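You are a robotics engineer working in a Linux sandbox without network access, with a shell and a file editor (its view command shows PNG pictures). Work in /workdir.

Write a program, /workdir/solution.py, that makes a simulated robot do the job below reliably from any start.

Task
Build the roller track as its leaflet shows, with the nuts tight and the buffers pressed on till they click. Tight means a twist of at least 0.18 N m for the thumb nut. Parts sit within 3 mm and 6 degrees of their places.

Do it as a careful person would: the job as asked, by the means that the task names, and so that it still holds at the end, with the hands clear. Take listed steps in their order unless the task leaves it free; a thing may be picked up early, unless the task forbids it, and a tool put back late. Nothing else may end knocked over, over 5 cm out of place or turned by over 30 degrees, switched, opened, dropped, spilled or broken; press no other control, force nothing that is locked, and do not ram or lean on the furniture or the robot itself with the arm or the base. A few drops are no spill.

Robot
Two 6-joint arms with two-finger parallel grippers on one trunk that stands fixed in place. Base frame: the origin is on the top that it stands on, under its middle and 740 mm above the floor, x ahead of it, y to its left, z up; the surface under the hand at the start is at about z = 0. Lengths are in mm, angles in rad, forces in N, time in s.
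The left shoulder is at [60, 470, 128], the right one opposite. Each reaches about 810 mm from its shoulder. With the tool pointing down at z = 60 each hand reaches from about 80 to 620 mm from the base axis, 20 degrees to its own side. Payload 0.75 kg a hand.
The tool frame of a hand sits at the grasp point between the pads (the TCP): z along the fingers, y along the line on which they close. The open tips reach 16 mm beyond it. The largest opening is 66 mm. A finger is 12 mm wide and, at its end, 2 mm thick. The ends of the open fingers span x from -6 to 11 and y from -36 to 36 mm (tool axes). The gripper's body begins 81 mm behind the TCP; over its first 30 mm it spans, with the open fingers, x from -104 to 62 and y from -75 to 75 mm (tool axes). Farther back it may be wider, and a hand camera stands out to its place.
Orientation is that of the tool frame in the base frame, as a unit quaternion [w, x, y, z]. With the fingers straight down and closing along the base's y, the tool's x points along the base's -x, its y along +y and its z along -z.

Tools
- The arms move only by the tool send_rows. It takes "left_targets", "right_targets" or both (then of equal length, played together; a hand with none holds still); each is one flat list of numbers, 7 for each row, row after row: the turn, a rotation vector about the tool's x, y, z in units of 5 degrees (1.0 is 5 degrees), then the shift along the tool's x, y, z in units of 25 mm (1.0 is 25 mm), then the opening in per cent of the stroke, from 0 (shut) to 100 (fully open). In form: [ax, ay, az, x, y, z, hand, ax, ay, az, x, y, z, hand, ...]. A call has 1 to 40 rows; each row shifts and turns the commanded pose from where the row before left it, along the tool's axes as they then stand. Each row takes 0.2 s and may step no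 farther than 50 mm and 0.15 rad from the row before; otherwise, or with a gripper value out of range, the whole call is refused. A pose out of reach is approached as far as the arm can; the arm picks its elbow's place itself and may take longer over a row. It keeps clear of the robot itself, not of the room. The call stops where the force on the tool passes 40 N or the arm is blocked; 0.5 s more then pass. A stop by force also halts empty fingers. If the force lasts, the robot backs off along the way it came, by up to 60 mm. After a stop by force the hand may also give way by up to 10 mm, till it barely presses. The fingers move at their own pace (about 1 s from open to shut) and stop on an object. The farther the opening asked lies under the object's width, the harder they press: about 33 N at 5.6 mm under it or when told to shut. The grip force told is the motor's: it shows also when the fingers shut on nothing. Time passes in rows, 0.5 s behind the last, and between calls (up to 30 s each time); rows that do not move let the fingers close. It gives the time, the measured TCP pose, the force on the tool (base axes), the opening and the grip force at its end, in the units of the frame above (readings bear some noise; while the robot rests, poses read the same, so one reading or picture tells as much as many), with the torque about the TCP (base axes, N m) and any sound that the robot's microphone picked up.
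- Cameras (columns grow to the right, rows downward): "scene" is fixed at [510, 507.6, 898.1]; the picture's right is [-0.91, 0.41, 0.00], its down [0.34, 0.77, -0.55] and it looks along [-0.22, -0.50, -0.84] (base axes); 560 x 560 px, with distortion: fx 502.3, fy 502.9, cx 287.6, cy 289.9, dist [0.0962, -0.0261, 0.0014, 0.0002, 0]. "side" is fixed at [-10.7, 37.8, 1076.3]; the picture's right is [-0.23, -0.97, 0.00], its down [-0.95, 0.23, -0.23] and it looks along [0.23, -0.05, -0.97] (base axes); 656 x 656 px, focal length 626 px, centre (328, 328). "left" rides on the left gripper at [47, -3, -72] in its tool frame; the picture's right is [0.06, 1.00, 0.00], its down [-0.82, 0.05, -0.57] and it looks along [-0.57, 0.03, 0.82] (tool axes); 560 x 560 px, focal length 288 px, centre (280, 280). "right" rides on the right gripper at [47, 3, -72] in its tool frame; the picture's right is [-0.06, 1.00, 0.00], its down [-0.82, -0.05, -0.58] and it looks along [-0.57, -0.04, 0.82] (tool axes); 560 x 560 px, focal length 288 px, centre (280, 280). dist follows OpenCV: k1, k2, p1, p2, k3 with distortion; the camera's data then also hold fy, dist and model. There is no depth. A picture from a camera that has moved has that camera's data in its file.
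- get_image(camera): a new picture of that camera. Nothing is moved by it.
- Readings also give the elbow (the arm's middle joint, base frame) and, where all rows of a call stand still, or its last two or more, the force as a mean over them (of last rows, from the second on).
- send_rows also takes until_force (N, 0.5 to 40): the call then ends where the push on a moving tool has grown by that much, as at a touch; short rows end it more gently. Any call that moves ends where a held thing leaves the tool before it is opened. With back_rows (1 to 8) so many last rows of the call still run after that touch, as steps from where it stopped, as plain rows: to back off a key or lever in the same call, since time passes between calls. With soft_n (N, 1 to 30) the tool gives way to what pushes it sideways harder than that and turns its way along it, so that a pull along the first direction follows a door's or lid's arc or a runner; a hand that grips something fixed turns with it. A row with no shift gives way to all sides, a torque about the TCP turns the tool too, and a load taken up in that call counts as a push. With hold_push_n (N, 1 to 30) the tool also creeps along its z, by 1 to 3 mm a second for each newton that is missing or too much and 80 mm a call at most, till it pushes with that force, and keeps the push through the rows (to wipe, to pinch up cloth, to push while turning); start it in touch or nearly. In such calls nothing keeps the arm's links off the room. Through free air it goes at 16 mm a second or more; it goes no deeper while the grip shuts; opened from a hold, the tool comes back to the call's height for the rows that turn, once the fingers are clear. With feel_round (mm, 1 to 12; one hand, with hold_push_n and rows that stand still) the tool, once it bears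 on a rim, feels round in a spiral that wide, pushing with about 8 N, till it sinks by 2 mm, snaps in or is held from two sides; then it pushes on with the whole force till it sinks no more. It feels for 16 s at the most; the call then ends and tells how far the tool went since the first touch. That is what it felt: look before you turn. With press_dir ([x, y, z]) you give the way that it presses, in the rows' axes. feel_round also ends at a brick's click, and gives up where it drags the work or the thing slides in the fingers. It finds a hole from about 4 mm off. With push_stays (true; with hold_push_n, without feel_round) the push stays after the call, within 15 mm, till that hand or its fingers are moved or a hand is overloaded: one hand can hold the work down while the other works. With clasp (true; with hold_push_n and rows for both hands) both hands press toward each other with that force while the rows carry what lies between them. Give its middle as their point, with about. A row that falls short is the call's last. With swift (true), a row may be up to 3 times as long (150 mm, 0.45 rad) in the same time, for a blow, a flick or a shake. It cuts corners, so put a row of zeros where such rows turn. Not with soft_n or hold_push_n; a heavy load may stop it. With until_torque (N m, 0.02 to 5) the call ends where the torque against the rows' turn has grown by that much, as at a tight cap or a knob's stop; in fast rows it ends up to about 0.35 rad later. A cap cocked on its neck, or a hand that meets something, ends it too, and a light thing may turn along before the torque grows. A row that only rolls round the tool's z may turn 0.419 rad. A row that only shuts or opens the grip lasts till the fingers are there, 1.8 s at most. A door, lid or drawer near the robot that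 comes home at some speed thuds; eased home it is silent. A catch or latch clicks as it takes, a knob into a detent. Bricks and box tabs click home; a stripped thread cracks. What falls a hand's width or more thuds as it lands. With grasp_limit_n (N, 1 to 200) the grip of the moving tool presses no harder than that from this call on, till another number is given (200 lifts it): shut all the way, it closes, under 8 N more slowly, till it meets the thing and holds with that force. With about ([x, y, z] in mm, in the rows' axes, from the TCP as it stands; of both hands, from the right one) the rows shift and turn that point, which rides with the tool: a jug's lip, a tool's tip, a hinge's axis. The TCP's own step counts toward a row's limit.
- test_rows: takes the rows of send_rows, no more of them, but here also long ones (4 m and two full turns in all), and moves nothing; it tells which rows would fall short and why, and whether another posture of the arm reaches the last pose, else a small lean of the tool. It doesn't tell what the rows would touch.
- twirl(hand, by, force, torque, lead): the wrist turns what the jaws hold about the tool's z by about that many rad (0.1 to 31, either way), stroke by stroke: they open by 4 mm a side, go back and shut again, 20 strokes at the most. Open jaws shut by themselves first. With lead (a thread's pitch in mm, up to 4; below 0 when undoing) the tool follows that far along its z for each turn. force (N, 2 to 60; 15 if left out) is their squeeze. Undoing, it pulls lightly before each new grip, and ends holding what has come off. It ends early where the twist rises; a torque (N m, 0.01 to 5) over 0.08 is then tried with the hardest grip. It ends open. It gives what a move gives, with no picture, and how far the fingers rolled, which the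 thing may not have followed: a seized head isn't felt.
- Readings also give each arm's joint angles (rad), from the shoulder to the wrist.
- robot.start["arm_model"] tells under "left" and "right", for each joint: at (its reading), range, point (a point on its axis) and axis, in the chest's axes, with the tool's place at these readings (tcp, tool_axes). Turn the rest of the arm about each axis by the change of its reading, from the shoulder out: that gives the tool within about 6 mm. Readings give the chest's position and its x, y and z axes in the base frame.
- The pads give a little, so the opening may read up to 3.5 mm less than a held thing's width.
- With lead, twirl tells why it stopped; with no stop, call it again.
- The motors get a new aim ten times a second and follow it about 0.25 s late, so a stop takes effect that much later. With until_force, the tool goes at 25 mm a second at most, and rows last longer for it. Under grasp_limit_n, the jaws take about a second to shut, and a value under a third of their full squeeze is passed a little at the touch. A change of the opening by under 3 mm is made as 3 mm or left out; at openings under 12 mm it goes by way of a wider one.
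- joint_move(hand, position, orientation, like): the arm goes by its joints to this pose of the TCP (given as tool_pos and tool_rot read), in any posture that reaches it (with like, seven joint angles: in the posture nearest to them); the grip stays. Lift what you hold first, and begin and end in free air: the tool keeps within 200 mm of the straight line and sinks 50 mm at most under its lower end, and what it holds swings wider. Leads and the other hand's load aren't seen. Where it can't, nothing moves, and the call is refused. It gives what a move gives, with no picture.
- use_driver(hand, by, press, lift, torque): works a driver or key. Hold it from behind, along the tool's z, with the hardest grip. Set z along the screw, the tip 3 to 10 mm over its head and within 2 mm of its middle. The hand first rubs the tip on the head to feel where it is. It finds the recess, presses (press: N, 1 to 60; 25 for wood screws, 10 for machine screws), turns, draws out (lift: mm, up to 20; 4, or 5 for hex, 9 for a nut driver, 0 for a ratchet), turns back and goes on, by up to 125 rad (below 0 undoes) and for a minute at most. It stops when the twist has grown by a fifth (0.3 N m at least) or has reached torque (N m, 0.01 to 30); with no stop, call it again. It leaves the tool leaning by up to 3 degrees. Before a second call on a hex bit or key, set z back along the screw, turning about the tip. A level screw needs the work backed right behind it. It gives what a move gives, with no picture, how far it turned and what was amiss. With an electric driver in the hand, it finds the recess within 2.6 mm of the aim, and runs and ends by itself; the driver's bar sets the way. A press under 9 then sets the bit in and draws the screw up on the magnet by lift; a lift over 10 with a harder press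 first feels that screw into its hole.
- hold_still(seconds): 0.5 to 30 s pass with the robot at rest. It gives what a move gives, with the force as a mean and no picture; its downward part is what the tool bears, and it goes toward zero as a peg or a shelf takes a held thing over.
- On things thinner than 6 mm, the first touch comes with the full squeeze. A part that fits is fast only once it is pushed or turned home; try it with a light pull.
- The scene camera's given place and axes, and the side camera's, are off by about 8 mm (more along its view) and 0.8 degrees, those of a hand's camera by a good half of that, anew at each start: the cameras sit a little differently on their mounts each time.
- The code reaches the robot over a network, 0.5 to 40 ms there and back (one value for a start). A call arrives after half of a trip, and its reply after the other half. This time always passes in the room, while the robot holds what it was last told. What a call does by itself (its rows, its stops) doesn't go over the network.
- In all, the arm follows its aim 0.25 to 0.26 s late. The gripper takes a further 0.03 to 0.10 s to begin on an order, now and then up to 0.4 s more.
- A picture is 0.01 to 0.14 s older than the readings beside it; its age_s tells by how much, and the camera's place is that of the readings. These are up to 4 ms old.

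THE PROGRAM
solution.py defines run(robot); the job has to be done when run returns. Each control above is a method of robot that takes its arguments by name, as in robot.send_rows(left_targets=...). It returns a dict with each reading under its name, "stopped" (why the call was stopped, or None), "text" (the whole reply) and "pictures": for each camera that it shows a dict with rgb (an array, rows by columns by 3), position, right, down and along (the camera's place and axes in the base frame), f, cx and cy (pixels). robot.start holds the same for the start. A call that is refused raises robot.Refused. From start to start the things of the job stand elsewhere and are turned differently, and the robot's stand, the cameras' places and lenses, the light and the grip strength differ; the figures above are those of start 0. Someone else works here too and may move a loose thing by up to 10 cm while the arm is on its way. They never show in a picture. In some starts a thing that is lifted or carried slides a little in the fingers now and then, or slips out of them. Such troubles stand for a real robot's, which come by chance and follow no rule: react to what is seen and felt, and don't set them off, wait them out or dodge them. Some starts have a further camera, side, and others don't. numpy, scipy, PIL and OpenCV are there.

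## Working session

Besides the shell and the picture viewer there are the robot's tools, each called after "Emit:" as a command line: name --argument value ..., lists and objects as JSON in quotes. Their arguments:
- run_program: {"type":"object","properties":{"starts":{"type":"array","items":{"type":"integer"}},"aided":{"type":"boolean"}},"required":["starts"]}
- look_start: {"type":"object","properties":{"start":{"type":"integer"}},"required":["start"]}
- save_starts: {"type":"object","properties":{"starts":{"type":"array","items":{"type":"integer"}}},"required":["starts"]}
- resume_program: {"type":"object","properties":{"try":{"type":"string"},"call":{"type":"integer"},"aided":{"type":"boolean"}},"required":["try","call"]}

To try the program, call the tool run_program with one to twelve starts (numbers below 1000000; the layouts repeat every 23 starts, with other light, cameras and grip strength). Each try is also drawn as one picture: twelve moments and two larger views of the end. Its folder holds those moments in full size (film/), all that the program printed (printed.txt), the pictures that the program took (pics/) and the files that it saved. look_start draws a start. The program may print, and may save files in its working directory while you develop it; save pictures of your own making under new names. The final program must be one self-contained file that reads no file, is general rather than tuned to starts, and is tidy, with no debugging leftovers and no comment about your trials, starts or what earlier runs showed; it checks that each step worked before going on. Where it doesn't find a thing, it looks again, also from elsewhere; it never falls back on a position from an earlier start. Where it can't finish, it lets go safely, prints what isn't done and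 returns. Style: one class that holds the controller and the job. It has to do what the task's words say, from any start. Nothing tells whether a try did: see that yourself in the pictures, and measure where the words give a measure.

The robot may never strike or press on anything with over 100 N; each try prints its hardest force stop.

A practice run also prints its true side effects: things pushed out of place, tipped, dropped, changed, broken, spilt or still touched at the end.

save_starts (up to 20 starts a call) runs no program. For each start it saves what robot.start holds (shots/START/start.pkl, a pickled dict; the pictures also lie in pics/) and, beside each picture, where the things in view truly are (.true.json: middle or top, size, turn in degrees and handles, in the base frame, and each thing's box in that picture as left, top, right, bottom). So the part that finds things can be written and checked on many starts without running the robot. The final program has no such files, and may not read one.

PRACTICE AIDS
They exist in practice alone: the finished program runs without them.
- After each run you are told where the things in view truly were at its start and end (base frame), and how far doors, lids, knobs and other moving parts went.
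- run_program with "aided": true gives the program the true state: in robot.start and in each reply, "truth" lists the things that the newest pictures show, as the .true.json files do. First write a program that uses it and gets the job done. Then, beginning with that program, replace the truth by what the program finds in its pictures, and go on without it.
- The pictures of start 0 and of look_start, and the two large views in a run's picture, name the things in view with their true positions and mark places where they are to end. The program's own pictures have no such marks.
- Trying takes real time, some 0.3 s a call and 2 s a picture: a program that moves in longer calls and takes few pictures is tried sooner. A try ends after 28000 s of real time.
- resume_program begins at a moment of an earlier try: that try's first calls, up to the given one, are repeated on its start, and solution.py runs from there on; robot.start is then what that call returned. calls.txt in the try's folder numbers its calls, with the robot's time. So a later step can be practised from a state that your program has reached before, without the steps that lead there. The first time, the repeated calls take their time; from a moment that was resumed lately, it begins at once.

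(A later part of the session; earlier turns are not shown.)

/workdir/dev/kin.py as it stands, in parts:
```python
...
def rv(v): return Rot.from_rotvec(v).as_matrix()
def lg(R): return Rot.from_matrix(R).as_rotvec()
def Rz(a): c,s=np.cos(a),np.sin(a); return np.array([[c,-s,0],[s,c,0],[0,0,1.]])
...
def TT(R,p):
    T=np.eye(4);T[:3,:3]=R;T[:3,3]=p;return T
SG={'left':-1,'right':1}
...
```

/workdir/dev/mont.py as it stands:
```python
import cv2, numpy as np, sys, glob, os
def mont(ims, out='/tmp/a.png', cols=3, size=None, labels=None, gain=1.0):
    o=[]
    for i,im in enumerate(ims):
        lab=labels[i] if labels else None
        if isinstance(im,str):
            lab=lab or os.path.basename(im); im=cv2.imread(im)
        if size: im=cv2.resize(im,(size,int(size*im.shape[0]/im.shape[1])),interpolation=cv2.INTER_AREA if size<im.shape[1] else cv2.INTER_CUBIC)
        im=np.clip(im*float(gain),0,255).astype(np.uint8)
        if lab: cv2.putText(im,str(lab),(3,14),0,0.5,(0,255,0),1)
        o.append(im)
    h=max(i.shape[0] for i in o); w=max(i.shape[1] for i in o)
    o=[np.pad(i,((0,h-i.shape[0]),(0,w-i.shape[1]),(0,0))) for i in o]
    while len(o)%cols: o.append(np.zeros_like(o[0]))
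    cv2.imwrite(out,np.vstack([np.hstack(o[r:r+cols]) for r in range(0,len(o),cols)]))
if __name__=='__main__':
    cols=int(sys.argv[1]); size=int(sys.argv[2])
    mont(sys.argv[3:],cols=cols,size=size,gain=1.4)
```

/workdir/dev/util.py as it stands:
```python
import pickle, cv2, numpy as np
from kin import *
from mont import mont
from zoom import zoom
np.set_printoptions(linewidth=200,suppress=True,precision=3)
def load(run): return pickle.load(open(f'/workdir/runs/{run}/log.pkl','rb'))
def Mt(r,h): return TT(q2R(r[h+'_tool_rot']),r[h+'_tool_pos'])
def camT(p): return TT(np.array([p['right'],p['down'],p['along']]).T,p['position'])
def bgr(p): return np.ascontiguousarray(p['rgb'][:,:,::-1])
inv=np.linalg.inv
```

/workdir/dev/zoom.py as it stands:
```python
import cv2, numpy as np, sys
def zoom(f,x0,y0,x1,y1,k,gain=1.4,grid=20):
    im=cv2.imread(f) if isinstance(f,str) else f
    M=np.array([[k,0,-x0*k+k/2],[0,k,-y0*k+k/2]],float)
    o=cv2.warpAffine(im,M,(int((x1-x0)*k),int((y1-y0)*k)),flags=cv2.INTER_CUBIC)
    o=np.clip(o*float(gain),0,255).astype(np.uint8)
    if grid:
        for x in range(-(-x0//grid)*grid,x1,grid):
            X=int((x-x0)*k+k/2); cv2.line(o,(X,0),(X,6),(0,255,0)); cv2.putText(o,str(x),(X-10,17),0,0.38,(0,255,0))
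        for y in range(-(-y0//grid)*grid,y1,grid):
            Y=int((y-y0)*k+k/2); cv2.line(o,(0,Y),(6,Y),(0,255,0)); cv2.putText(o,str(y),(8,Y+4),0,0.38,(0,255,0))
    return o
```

View /tmp/a.png

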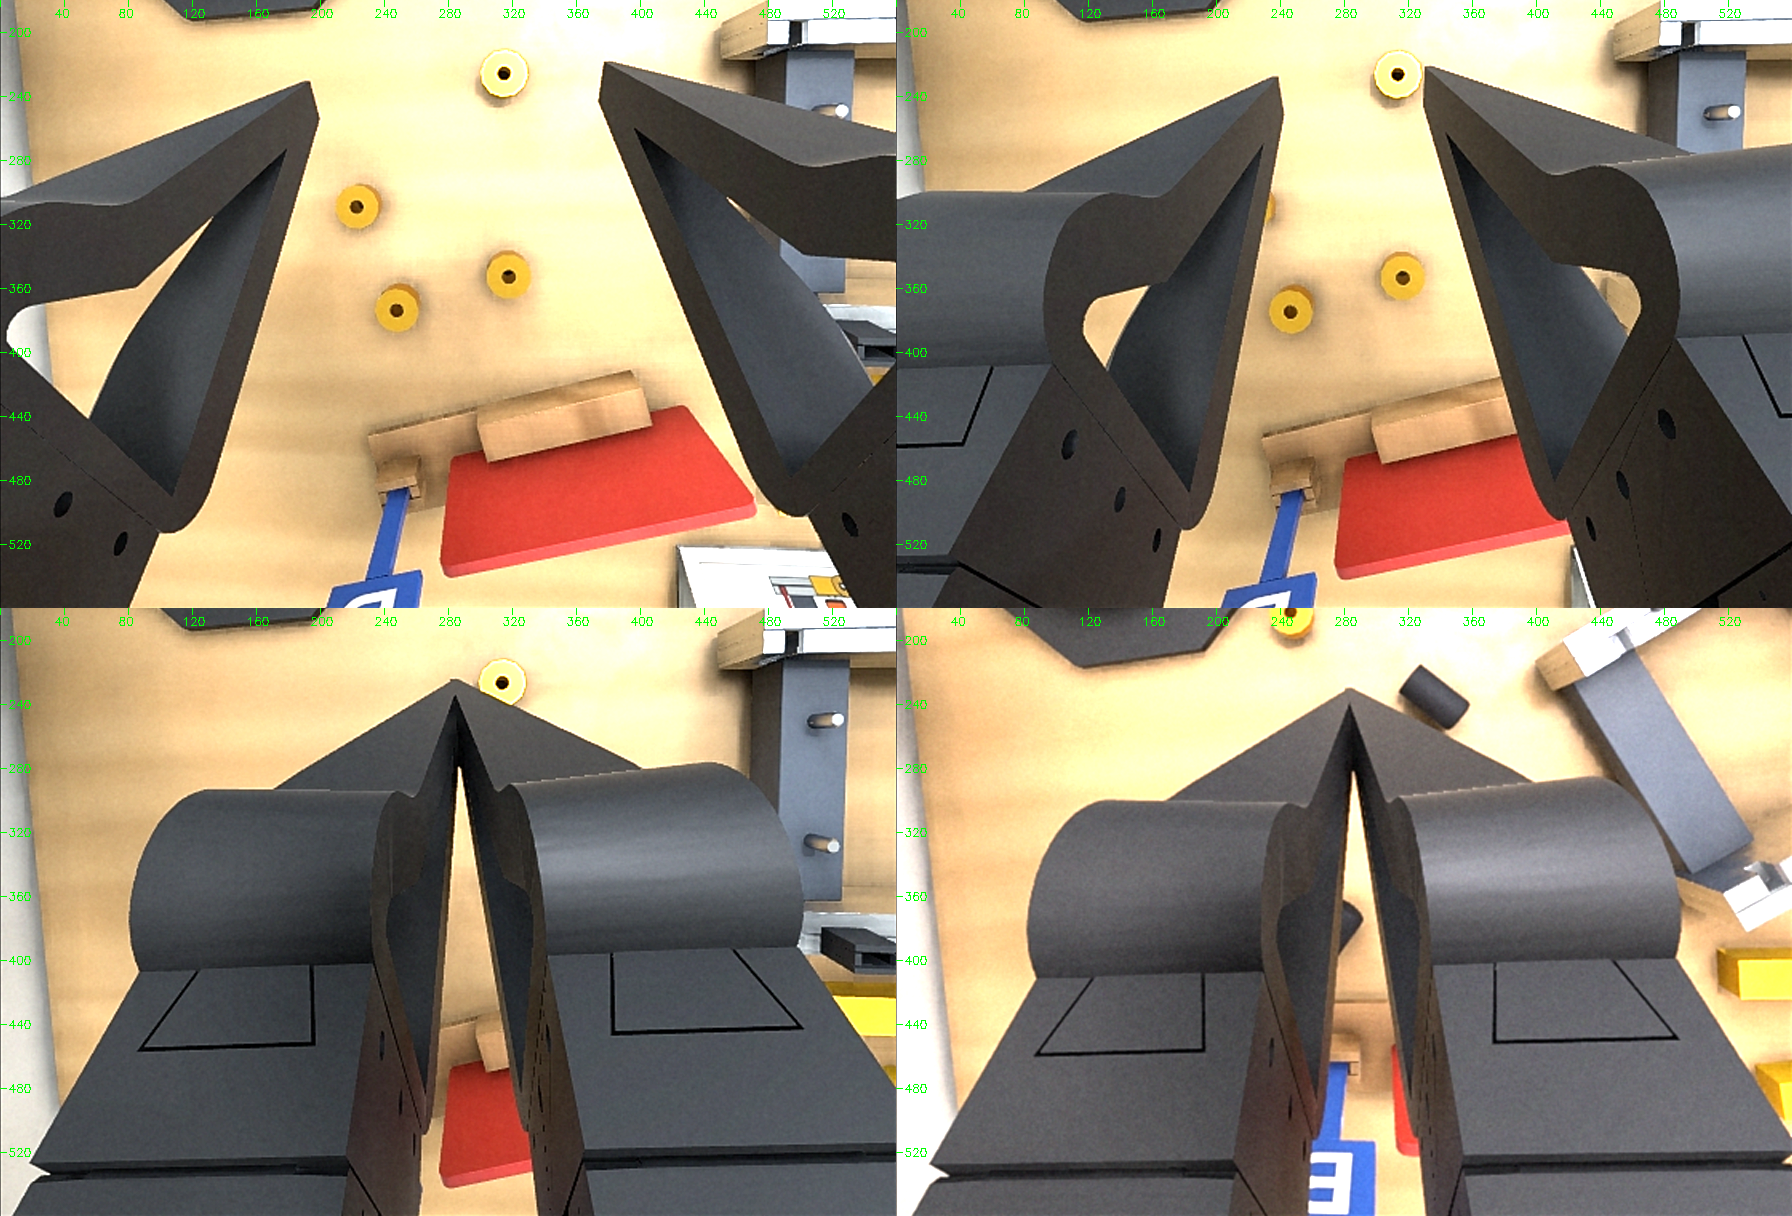

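```bash
cd /workdir/dev; cat > vis.py <<'E'
import cv2, numpy as np
from types import SimpleNamespace as NS
from kin import *
inv=np.linalg.inv
def twist(x): return TT(rv(x[3:]),x[:3])
def untwist(T): return np.r_[T[:3,3],lg(T[:3,:3])]
def apply(T,P): return np.asarray(P,float)@T[:3,:3].T+T[:3,3]
def skew(v): return np.array([[0,-v[2],v[1]],[v[2],0,-v[0]],[-v[1],v[0],0.]])
def adj(T):
    A=np.zeros((6,6));A[:3,:3]=A[3:,3:]=T[:3,:3];A[:3,3:]=skew(T[:3,3])@T[:3,:3];return A
def make_view(pic,mask=None):
    rgb=pic['rgb'].astype(np.float32); level=np.median(rgb[::8,::8].sum(2))/3+10
    img=cv2.GaussianBlur(np.log(rgb+0.25*level),(0,0),0.7)
    gx=cv2.Sobel(img,-1,1,0)/8; gy=cv2.Sobel(img,-1,0,1)/8
    J=cv2.GaussianBlur(np.dstack([(gx*gx-gy*gy).sum(2),2*(gx*gy).sum(2),(gx*gx+gy*gy).sum(2)]),(0,0),0.9)
    o=J[...,:2]/(J[...,2:]+0.03**2)
    v=NS(rgb=pic['rgb'],img=img,lin=cv2.GaussianBlur(rgb/level,(0,0),0.6),o=o,f=pic['f'],c=np.array([pic['cx']-.5,pic['cy']-.5]),free=np.ones(rgb.shape[:2],bool) if mask is None else ~mask)
    return v
def proj(v,P): return P[...,:2]/np.maximum(P[...,2:],1e-3)*v.f+v.c
def shape(lines=(),boxes=(),cyls=(),circles=(),step=4.):
    P=[np.zeros((0,3))];D=[np.zeros((0,3))]
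    for ln in lines:
        a,b=np.array(ln[0],float),np.array(ln[1],float); n=ln[2] if len(ln)>2 else max(2,int(np.linalg.norm(b-a)/step))
        P.append(a+np.outer((np.arange(n)+1)/(n+1),b-a));D.append(np.tile((b-a)/np.linalg.norm(b-a),(n,1)))
    for k,c,r,n in circles:
        a=np.arange(n)*2*np.pi/n;u,w=np.eye(3)[(k+1)%3],np.eye(3)[(k+2)%3]
        P.append(np.array(c)+r*(np.outer(np.cos(a),u)+np.outer(np.sin(a),w)));D.append(np.outer(-np.sin(a),u)+np.outer(np.cos(a),w))
    return NS(P=np.vstack(P),D=np.vstack(D),boxes=np.sort(np.array(boxes,float).reshape(-1,2,3),1),cyls=list(cyls))
def outline(s,eye):
    P=[s.P];D=[s.D]
    for k,c,r,h,n in s.cyls:
        if not n: continue
        a=np.eye(3)[k];d=eye-c;d=d-a*(d@a);l=np.linalg.norm(d)
        u=d/l; co=min(r/l,1);w=np.cross(a,u)*np.sqrt(1-co*co)
        for sg in(1,-1):
            P.append(np.array(c)+r*(co*u+sg*w)+np.outer((np.arange(n)+1)/(n+1)*2*h-h,a));D.append(np.tile(a,(n,1)))
    return np.vstack(P),np.vstack(D)
def hidden(s,P,eye,grow=-0.25):
    d=eye-P; d=np.where(abs(d)<1e-9,1e-9,d); out=np.zeros(len(P),bool)
    if len(s.boxes):
        t0=(s.boxes[:,0]-grow-P[:,None])/d[:,None];t1=(s.boxes[:,1]+grow-P[:,None])/d[:,None]
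        out|=(np.maximum(np.minimum(t0,t1).max(2),0)<np.minimum(np.maximum(t0,t1).min(2),1)).any(1)
    for k,c,r,h,n in s.cyls:
        i=[(k+1)%3,(k+2)%3];o=P-c
        A=(d[:,i]**2).sum(1);B=(o[:,i]*d[:,i]).sum(1)/A;q=B*B-((o[:,i]**2).sum(1)-(r+grow)**2)/A;w=np.sqrt(np.maximum(q,0))
        t0=(-h-grow-o[:,k])/d[:,k];t1=(h+grow-o[:,k])/d[:,k]
        out|=np.maximum(np.maximum(np.minimum(t0,t1),-B-w),0)<np.minimum(np.minimum(np.maximum(t0,t1),-B+w),1)
    return out
def normals(v,T,P,D):
    Q=apply(T,P);uv=proj(v,Q);t=proj(v,Q+0.1*D@T[:3,:3].T)-uv;l=np.linalg.norm(t,axis=1,keepdims=True)+1e-9
    return Q,uv,t[:,::-1]/l*[1,-1],l[:,0]*10*Q[:,2]/v.f
def infree(v,uv):
    h,w=v.free.shape;i=np.rint(np.clip(uv,-1,w)).astype(int)
    return (i.min(-1)>=3)&(i[...,0]<w-3)&(i[...,1]<h-3)&v.free[i[...,1].clip(0,h-1),i[...,0].clip(0,w-1)]
def visible(v,s,T,others=()):
    eye=inv(T)[:3,3];P,D=outline(s,eye);Q,uv,n,l=normals(v,T,P,D)
    ok=(Q[:,2]>15)&infree(v,uv)&(l>0.25)
    ok[ok]=~hidden(s,P[ok],eye)
    for s2,T2 in others: ok[ok]=~hidden(s2,apply(inv(T2),Q[ok]),inv(T2)[:3,3],1.)
    return P,D,ok
def sample(img,uv): 
    uv=uv.astype(np.float32); return cv2.remap(img,uv[...,0],uv[...,1],cv2.INTER_LINEAR,borderMode=cv2.BORDER_REPLICATE)
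def edges(v,uv,n,reach,K=3):
    s=np.arange(-reach-1.5,reach+1.6,0.5);g=uv[:,None]+s[:,None]*n[:,None];t=n[:,None,::-1]*[1,-1]
    pr=sum(sample(v.lin,g+t*k) for k in(-1,0,1))/3
    d=np.linalg.norm(pr[:,2:]-pr[:,:-2],axis=2);s=s[1:-1]
    rel=d/(np.linalg.norm(pr[:,1:-1],axis=2)+0.4)
    a,b,c=d[:,:-2],d[:,1:-1],d[:,2:];pk=(b>a)&(b>=c)&infree(v,g[:,2:-2])
    off=s[1:-1]+0.25*(a-c)/np.minimum(a-2*b+c,-1e-9);w=np.where(pk,rel[:,1:-1],0)
    i=np.argsort(-w,1)[:,:K];w=np.take_along_axis(w,i,1);off=np.take_along_axis(off,i,1)
    w=w**2/(w**2+0.025**2)*(w/(w[:,:1]+1e-9))**0.5
    return np.where(w>0,off,0),w
def jac(v,T,P,Q,n):
    g=np.c_[n,-(n*Q[:,:2]).sum(1)/Q[:,2]]*(v.f/Q[:,2:])@T[:3,:3]
    return np.c_[g,np.cross(P,g)]
def refine(v,s,T0,cov,T=None,others=(),plan=((5,2.5),(3,1.2),(2,.7))):
    T=T0 if T is None else T; W=inv(cov)
    for reach,sg in plan:
        P,D,ok=visible(v,s,T,others);P,D=P[ok],D[ok]
        if len(P)<6: return NS(T=T,score=0,n=0,hits=0,info=np.zeros((6,6)))
        Q,uv,n,_=normals(v,T,P,D);off,w=edges(v,uv,n,reach);J=jac(v,T,P,Q,n);x=np.zeros(6);x0=untwist(inv(T0)@T)
        for it in range(6):
            r=off-(J@x)[:,None];k=w*np.exp(-r*r/(2*sg*sg));k=k/(k.sum(1,keepdims=True)+0.25)
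            H=(J.T*k.sum(1))@J/max(sg,1)**2;x=np.linalg.solve(H+W,J.T@(k*off).sum(1)/max(sg,1)**2-W@x0)
        T=T@twist(x)
    hit=(w*np.exp(-r*r/2)).max(1)
    return NS(T=T,score=hit.mean(),hits=hit.sum(),n=len(P),info=H,rms=np.sqrt((k*r*r).sum()/k.sum()))
def search(v,s,T0,cov,others=(),tries=3000,keep=4,seed=0):
    P,D,ok=visible(v,s,T0,others);rng=np.random.default_rng(seed)
    if ok.sum()<6: return [T0]
    i=rng.permutation(np.flatnonzero(ok))[:300];P,D=P[i],D[i]
    Q,uv,n,_=normals(v,T0,P,D);c2=np.c_[n[:,0]**2-n[:,1]**2,2*n[:,0]*n[:,1]].astype(np.float32)
    L=np.linalg.cholesky(cov);J=np.vstack([jac(v,T0,P,Q,np.tile(e,(len(P),1))) for e in np.eye(2)])@L
    ev,V=np.linalg.eigh(J.T@J/len(P));spread=np.sqrt(np.maximum(ev,1e-9));L=L@V
    def score(Z,o):
        X=Z@L.T;R=T0[:3,:3]@Rot.from_rotvec(X[:,3:]).as_matrix();t=X[:,:3]@T0[:3,:3].T+T0[:3,3]
        u=proj(v,(P@R.transpose(0,2,1)+t[:,None]).astype(np.float32))
        return (cv2.remap(o,u[...,0].astype(np.float32),u[...,1].astype(np.float32),cv2.INTER_LINEAR)*c2).sum(2).mean(1)
    o=v.o*v.free[...,None];blur=float(np.clip(spread.max()/5,1,4))
    Z=rng.normal(size=(tries,6));Z[0]=0
    sc=score(Z,cv2.GaussianBlur(o,(0,0),blur));m=24
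    best=[]
    for j in np.argsort(-sc):
        if all(np.linalg.norm((Z[j]-b)*spread)>1.5*blur for b in best): best.append(Z[j])
        if len(best)==m: break
    Z=np.array(best)
    for b in (blur,blur*.8,blur*.6,blur*.5,blur*.3,blur*.3):
        ob=cv2.GaussianBlur(o,(0,0),max(b,.6));C=Z[:,None]+rng.normal(size=(len(Z),40,6))*np.minimum(0.5,0.7*max(b,.8)/spread);C[:,0]=Z
        sc=score(C.reshape(-1,6),ob).reshape(len(Z),-1)*np.exp(-(C*C).sum(2)/150);Z=C[np.arange(len(Z)),sc.argmax(1)];Z=Z[np.argsort(-sc.max(1))[:max(keep,len(Z)*3//4)]]
    return [T0@twist(L@z) for z in Z[:keep]]
def locate(v,s,T0,cov,others=(),**k):
    return max((refine(v,s,T0,cov,T,others) for T in search(v,s,T0,cov,others,**k)),key=lambda r:r.score*min(r.n,60))
def draw(v,items,k=1,box=None,gain=1.4):
    x0,y0,x1,y1=box or (0,0,v.rgb.shape[1],v.rgb.shape[0])
    im=cv2.warpAffine(np.ascontiguousarray(v.rgb[:,:,::-1]),np.array([[k,0,-x0*k],[0,k,-y0*k]],float),(int((x1-x0)*k),int((y1-y0)*k)),flags=cv2.INTER_CUBIC);im=np.clip(im*gain,0,255).astype(np.uint8)
    for j,(s,T) in enumerate(items):
        P,D,ok=visible(v,s,T,[it for it in items if it[0] is not s and len(it[0].boxes)+len(it[0].cyls)]);Q,uv,n,_=normals(v,T,P[ok],D[ok]);t=n[:,::-1]*[1,-1]
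        for a,b in zip((uv-[x0,y0])*k,t): cv2.line(im,tuple(np.rint((a-b*1.5)*16).astype(int)),tuple(np.rint((a+b*1.5)*16).astype(int)),[(0,0,255),(0,255,0),(255,0,255),(255,255,0)][j%4],1,cv2.LINE_AA,4)
    return im
E
cat > frame0.py <<'E'
from vis import *
PAR=dict(La=168.5,Lb=-168.5,Yo=87,Ym=76,Yi=64.5,H=49,sA=63.8,sB=-116.3,Ys=76,Zs=76,rs=4,rt=3,Xp=131.9,Yp=32,Zp=45,rp=3.5,rq=2.5,c1a=148.1,c1b=114.5,c2a=15.4,c2b=-21.6,c3a=-114.2,c3b=-152.1,Zc=28,n6=86.4,p=45,nw=5.2,nb=4,Zn=39,xs=154.8,sw=4.2,sb=3.3,Zb=20,kx0=118.5,kx1=138.3,Zk=73,ky0=70,ky1=83,Z0=0)
def frame(p):
    p=NS(**p);L=[];B=[];Cy=[];Ci=[]
    for s in(1,-1):
        yo,ym,yi=s*p.Yo,s*p.Ym,s*p.Yi
        L+=[((p.Lb,yo,p.H),(p.La,yo,p.H),60),((p.Lb,ym,p.H),(p.La,ym,p.H),0)]
        for x in(p.La,p.Lb): L+=[((x,yo,p.H),(x,yi,p.H),8),((x,yo,0),(x,yo,p.H),5),((x,yi,0),(x,yi,p.H),5)]
        L+=[((p.Lb,yi,p.Z0),(p.La,yi,p.Z0),20),((p.Lb,yo,p.Z0),(p.La,yo,p.Z0),20)]
        gaps=[(p.n6-i*p.p,p.nw,p.nb,p.Zn) for i in range(5,-1,-1)]+[(p.xs,p.sw,p.sb,p.Zb)]
        x=p.Lb;B+=[((p.Lb,ym,0),(p.La,yo,p.H))]
        for i,(c,w,b,z) in enumerate(gaps):
            L+=[((x,yi,p.H),(c-w,yi,p.H),3 if i==0 else 8),((c-w,yi,p.H),(c-w,ym,p.H),3),((c+w,yi,p.H),(c+w,ym,p.H),3),((c-b,yi,z),(c+b,yi,z),2),((c-b,yi,z),(c-b,yi,p.H-3),2),((c+b,yi,z),(c+b,yi,p.H-3),2)]
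            B+=[((x,yi,0),(c-w,ym,p.H)),((c-w,yi,0),(c+w,ym,z))];x=c+w
        L+=[((x,yi,p.H),(p.La,yi,p.H),2)];B+=[((x,yi,0),(p.La,ym,p.H))]
        for x in(p.sA,p.sB):
            Cy.append((2,np.array([x,s*p.Ys,(p.H+p.Zs-1.5)/2]),p.rs,(p.Zs-1.5-p.H)/2,6));Ci.append((2,(x,s*p.Ys,p.Zs),p.rt,10))
        Cy.append((2,np.array([p.Xp,s*p.Yp,(p.Zc+p.Zp-3)/2]),p.rp,(p.Zp-3-p.Zc)/2,4));Ci.append((2,(p.Xp,s*p.Yp,p.Zp),p.rq,8))
    for a,b in((p.c1a,p.c1b),(p.c2a,p.c2b),(p.c3a,p.c3b)):
        B.append(((a,-p.Yi,0),(b,p.Yi,p.Zc)))
        for x in(a,b): L+=[((x,-p.Yi,p.Zc),(x,p.Yi,p.Zc),25),((x,-p.Yi,p.Z0),(x,p.Yi,p.Z0),12)]
        for s in(1,-1): L.append(((a,s*p.Yi,p.Zc),(b,s*p.Yi,p.Zc),8))
    B.append(((p.kx0,p.ky0,p.H),(p.kx1,p.ky1,p.Zk)))
    c=[(p.kx0,p.ky0),(p.kx1,p.ky0),(p.kx1,p.ky1),(p.kx0,p.ky1)]
    for i in range(4): L+=[((*c[i],p.Zk),(*c[i-1],p.Zk),4),((*c[i],p.H),(*c[i-1],p.H),4),((*c[i],p.H),(*c[i],p.Zk),4)]
    return shape(L,B,Cy,Ci)
E
cat > t1.py <<'E'
from util import *
from frame0 import *
import time
S=frame(PAR)
out={}
for st in (0,5,10):
  l=load(f'005_start{st}')
  for h in SG:
    E=[e for e in l if e['tag']=='frame' and e['h']==h]
    mx=np.percentile(np.array([e['pic']['rgb'].max(2) for e in E]),85,axis=0); mask=cv2.dilate(cv2.morphologyEx((mx<70).astype(np.uint8),cv2.MORPH_OPEN,np.ones((3,3))),np.ones((9,9)))>0
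    fr=[t for e in E for t in e['truth'] if t['name']=='track frame'][0];F=TT(Rz(np.radians(fr['yaw'])),fr['centre'][:2]+[0])
    ims=[];t=time.time()
    for e in E:
        v=make_view(e['pic'],mask);C=camT(e['pic']);T0=inv(C)@F
        A=adj(inv(T0)@TT(np.eye(3),[0,0,0]));cov=A@np.diag(np.r_[[7]*3,[0.035]*3]**2)@A.T
        r=locate(v,S,T0,cov);out.setdefault((st,h),[]).append(dict(T=r.T,score=r.score,F=F,mask=mask))
        ims.append(draw(v,[(S,r.T)]))
    print(st,h,(time.time()-t)/len(E),np.array([o['score'] for o in out[st,h]]).round(2))
    if st==0 and h=='right': mont(ims[:6],cols=3)
pickle.dump(out,open('fit1.pkl','wb'))
E
python3 t1.py
```

```text
0 left 0.2393271993188297 [0.6  0.54 0.61 0.54 0.62 0.61 0.64 0.64 0.58 0.57 0.52 0.55 0.6  0.71 0.61 0.6  0.65 0.64 0.65 0.64 0.58 0.57 0.68 0.62 0.66 0.58 0.59 0.58 0.59 0.62 0.67 0.59 0.64 0.61]
0 right 0.2436000389211318 [0.63 0.67 0.66 0.74 0.7  0.7  0.72 0.66 0.58 0.59 0.68 0.59 0.67 0.58 0.61 0.68 0.73 0.63 0.7  0.63 0.68 0.59 0.62 0.7  0.64 0.65 0.71 0.64 0.74 0.66 0.59 0.64 0.73 0.63]
5 left 0.23910960730384379 [0.59 0.59 0.69 0.67 0.65 0.68 0.62 0.58 0.66 0.66 0.67 0.68 0.68 0.61 0.61 0.64 0.67 0.61 0.55 0.66 0.57 0.65 0.61 0.59 0.6  0.63 0.64 0.65 0.69 0.66 0.65 0.59 0.64 0.6 ]
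5 right 0.2387459207983578 [0.6  0.62 0.59 0.59 0.54 0.61 0.58 0.5  0.59 0.59 0.6  0.61 0.67 0.61 0.6  0.62 0.57 0.58 0.55 0.53 0.65 0.55 0.68 0.61 0.59 0.58 0.55 0.6  0.64 0.63 0.59 0.58 0.66 0.55]
10 left 0.2348965616787181 [0.59 0.51 0.61 0.66 0.7  0.57 0.59 0.65 0.65 0.6  0.66 0.6  0.61 0.67 0.59 0.6  0.62 0.65 0.58 0.65 0.6  0.58 0.52 0.67 0.58 0.6  0.64 0.57 0.58 0.57 0.59 0.58 0.63 0.59]
10 right 0.2544460366753971 [0.66 0.72 0.72 0.73 0.65 0.67 0.6  0.64 0.63 0.67 0.77 0.61 0.7  0.67 0.64 0.57 0.62 0.6  0.71 0.66 0.77 0.63 0.59 0.65 0.69 0.71 0.69 0.65 0.72 0.63 0.59 0.61 0.55 0.6 ]
```

View /tmp/a.png

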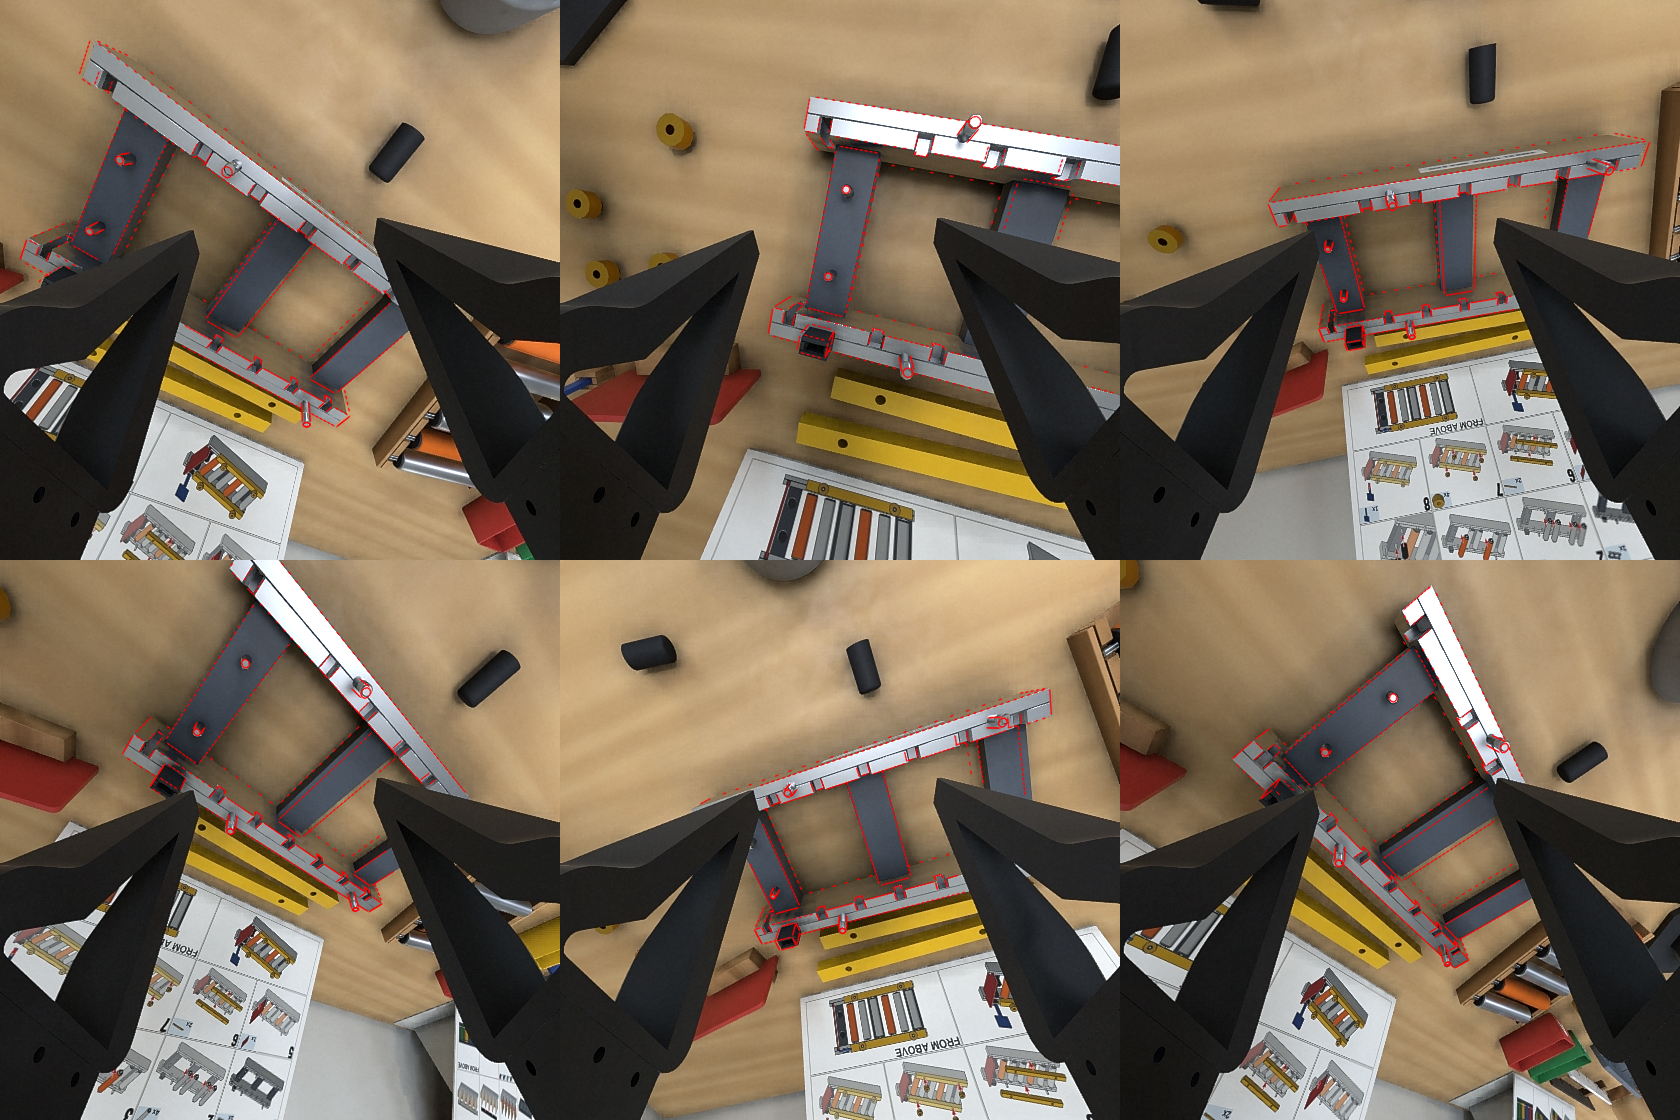

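```bash
cd /workdir/dev; cat > ba.py <<'E'
from vis import *
def ba(build,par,free,views,Ts,plan,covs=None,T0s=None,pw=0.05,verbose=True,others=None):
    par=dict(par);p0=np.array([par.get(k,0) for k in free],float)
    for reach,sg in plan:
        S=build(par);Sd=[build({**par,k:par[k]+0.05}) if k not in('f','cx','cy') else None for k in free];data=[]
        for j,(v,T) in enumerate(zip(views,Ts)):
            P,D,ok=visible(v,S,T,others[j] if others else ());eye=inv(T)[:3,3]
            Q,uv,n,_=normals(v,T,P[ok],D[ok]);off,w=edges(v,uv,n,reach);J=jac(v,T,P[ok],Q,n)
            cols=[]
            for k,s in zip(free,Sd):
                if k=='f': cols.append(((uv-v.c)*n).sum(1)/v.f)
                elif k=='cx': cols.append(n[:,0])
                elif k=='cy': cols.append(n[:,1])
                else: cols.append((J[:,:3]*(outline(s,eye)[0][ok]-P[ok])).sum(1)/0.05)
            data.append((off,w,J,np.array(cols).T))
        y=np.zeros(len(free));X=np.zeros((len(views),6));cur=np.array([par.get(k,0) for k in free])
        for it in range(6):
            H=np.eye(len(free))*pw;g=-pw*(cur-p0);keep=[];rs=[];hit=[]
            for j,((off,w,J,G),x) in enumerate(zip(data,X)):
                r=off-(J@x+G@y)[:,None];k=w*np.exp(-r*r/(2*sg*sg));k=k/(k.sum(1,keepdims=True)+0.25);W=k.sum(1);b=(k*off).sum(1)
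                Wp=inv(covs[j]) if covs else np.eye(6)*1e-3;x0=untwist(inv(T0s[j])@Ts[j]) if T0s else np.zeros(6)
                A=inv((J.T*W)@J+Wp);B=(J.T*W)@G;a=J.T@b-Wp@x0
                H+=(G.T*W)@G-B.T@A@B;g+=G.T@b-B.T@A@a;keep.append((A,B,a));rs.append(np.sqrt((k*r*r).sum()/k.sum()));hit.append((w*np.exp(-r*r/2)).max(1).mean())
            y=np.linalg.solve(H,g);X=np.array([A@(a-B@y) for A,B,a in keep])
        for k,d in zip(free,y):
            par[k]=par.get(k,0)+d
            for v in views:
                if k=='f': v.f+=d
                if k=='cx': v.c=v.c+[d,0]
                if k=='cy': v.c=v.c+[0,d]
        Ts=[T@twist(x) for T,x in zip(Ts,X)]
        if verbose: print(reach,sg,'rms',np.mean(rs).round(3),'hit',np.mean(hit).round(3),'min',np.min(hit).round(2))
    print({k:round(float(par[k]),2) for k in par})
    return par,Ts
E
cat > t2.py <<'E'
from util import *
from frame0 import *
from ba import ba
out=pickle.load(open('fit1.pkl','rb'))
V=[];Ts=[]
for st in (0,5,10):
  l=load(f'005_start{st}')
  for h in SG:
    E=[e for e in l if e['tag']=='frame' and e['h']==h]
    for e,o in list(zip(E,out[st,h]))[::2]:
        v=make_view(e['pic'],o['mask']);v.img=None;V.append(v);Ts.append(o['T'])
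free=[k for k in PAR if k not in('La','Lb','Z0')]
par,Ts=ba(frame,PAR,free,V,Ts,[(7,3),(6,2.5),(5,2),(4,1.5),(3,1),(3,.8),(3,.7),(2,.6)])
par,Ts=ba(frame,par,free+['f','cx','cy'],V,Ts,[(2,.6),(2,.6)])
pickle.dump(par,open('par1.pkl','wb'))
S=frame(par)
i=np.argsort([np.linalg.norm(T[:3,3]) for T in Ts])[[0,3]]
mont([draw(V[j],[(S,Ts[j])],2.5,(0,0,560,330)) for j in i],cols=1)
E
python3 t2.py
```

```text
7 3 rms 1.912 hit 0.635 min 0.52
6 2.5 rms 1.618 hit 0.676 min 0.51
5 2 rms 1.285 hit 0.717 min 0.47
4 1.5 rms 0.905 hit 0.777 min 0.59
3 1 rms 0.558 hit 0.817 min 0.74
3 0.8 rms 0.44 hit 0.825 min 0.74
3 0.7 rms 0.392 hit 0.827 min 0.74
2 0.6 rms 0.35 hit 0.835 min 0.75
{'La': 168.5, 'Lb': -168.5, 'Yo': 87.03, 'Ym': 76.0, 'Yi': 65.01, 'H': 46.61, 'sA': 63.6, 'sB': -120.54, 'Ys': 78.04, 'Zs': 72.76, 'rs': 3.89, 'rt': 2.97, 'Xp': 131.66, 'Yp': 32.0, 'Zp': 44.6, 'rp': 3.76, 'rq': 2.85, 'c1a': 151.77, 'c1b': 114.64, 'c2a': 16.32, 'c2b': -23.27, 'c3a': -123.81, 'c3b': -163.38, 'Zc': 16.34, 'n6': 86.62, 'p': 46.04, 'nw': 5.71, 'nb': 4.37, 'Zn': 36.03, 'xs': 154.71, 'sw': 4.69, 'sb': 3.26, 'Zb': 13.47, 'kx0': 117.52, 'kx1': 137.85, 'Zk': 68.36, 'ky0': 72.38, 'ky1': 85.78, 'Z0': 0.0}
2 0.6 rms 0.348 hit 0.836 min 0.74
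2 0.6 rms 0.347 hit 0.837 min 0.73
{'La': 168.5, 'Lb': -168.5, 'Yo': 87.03, 'Ym': 76.0, 'Yi': 65.01, 'H': 46.59, 'sA': 63.61, 'sB': -120.55, 'Ys': 78.04, 'Zs': 72.73, 'rs': 3.89, 'rt': 2.97, 'Xp': 131.67, 'Yp': 32.01, 'Zp': 44.58, 'rp': 3.76, 'rq': 2.85, 'c1a': 150.93, 'c1b': 114.69, 'c2a': 16.32, 'c2b': -23.26, 'c3a': -123.8, 'c3b': -163.36, 'Zc': 16.37, 'n6': 86.63, 'p': 46.05, 'nw': 5.71, 'nb': 4.37, 'Zn': 36.01, 'xs': 154.71, 'sw': 4.68, 'sb': 3.25, 'Zb': 13.41, 'kx0': 117.55, 'kx1': 137.87, 'Zk': 68.33, 'ky0': 72.39, 'ky1': 85.79, 'Z0': 0.0, 'f': -0.07, 'cx': 0.2, 'cy': -0.1}
```

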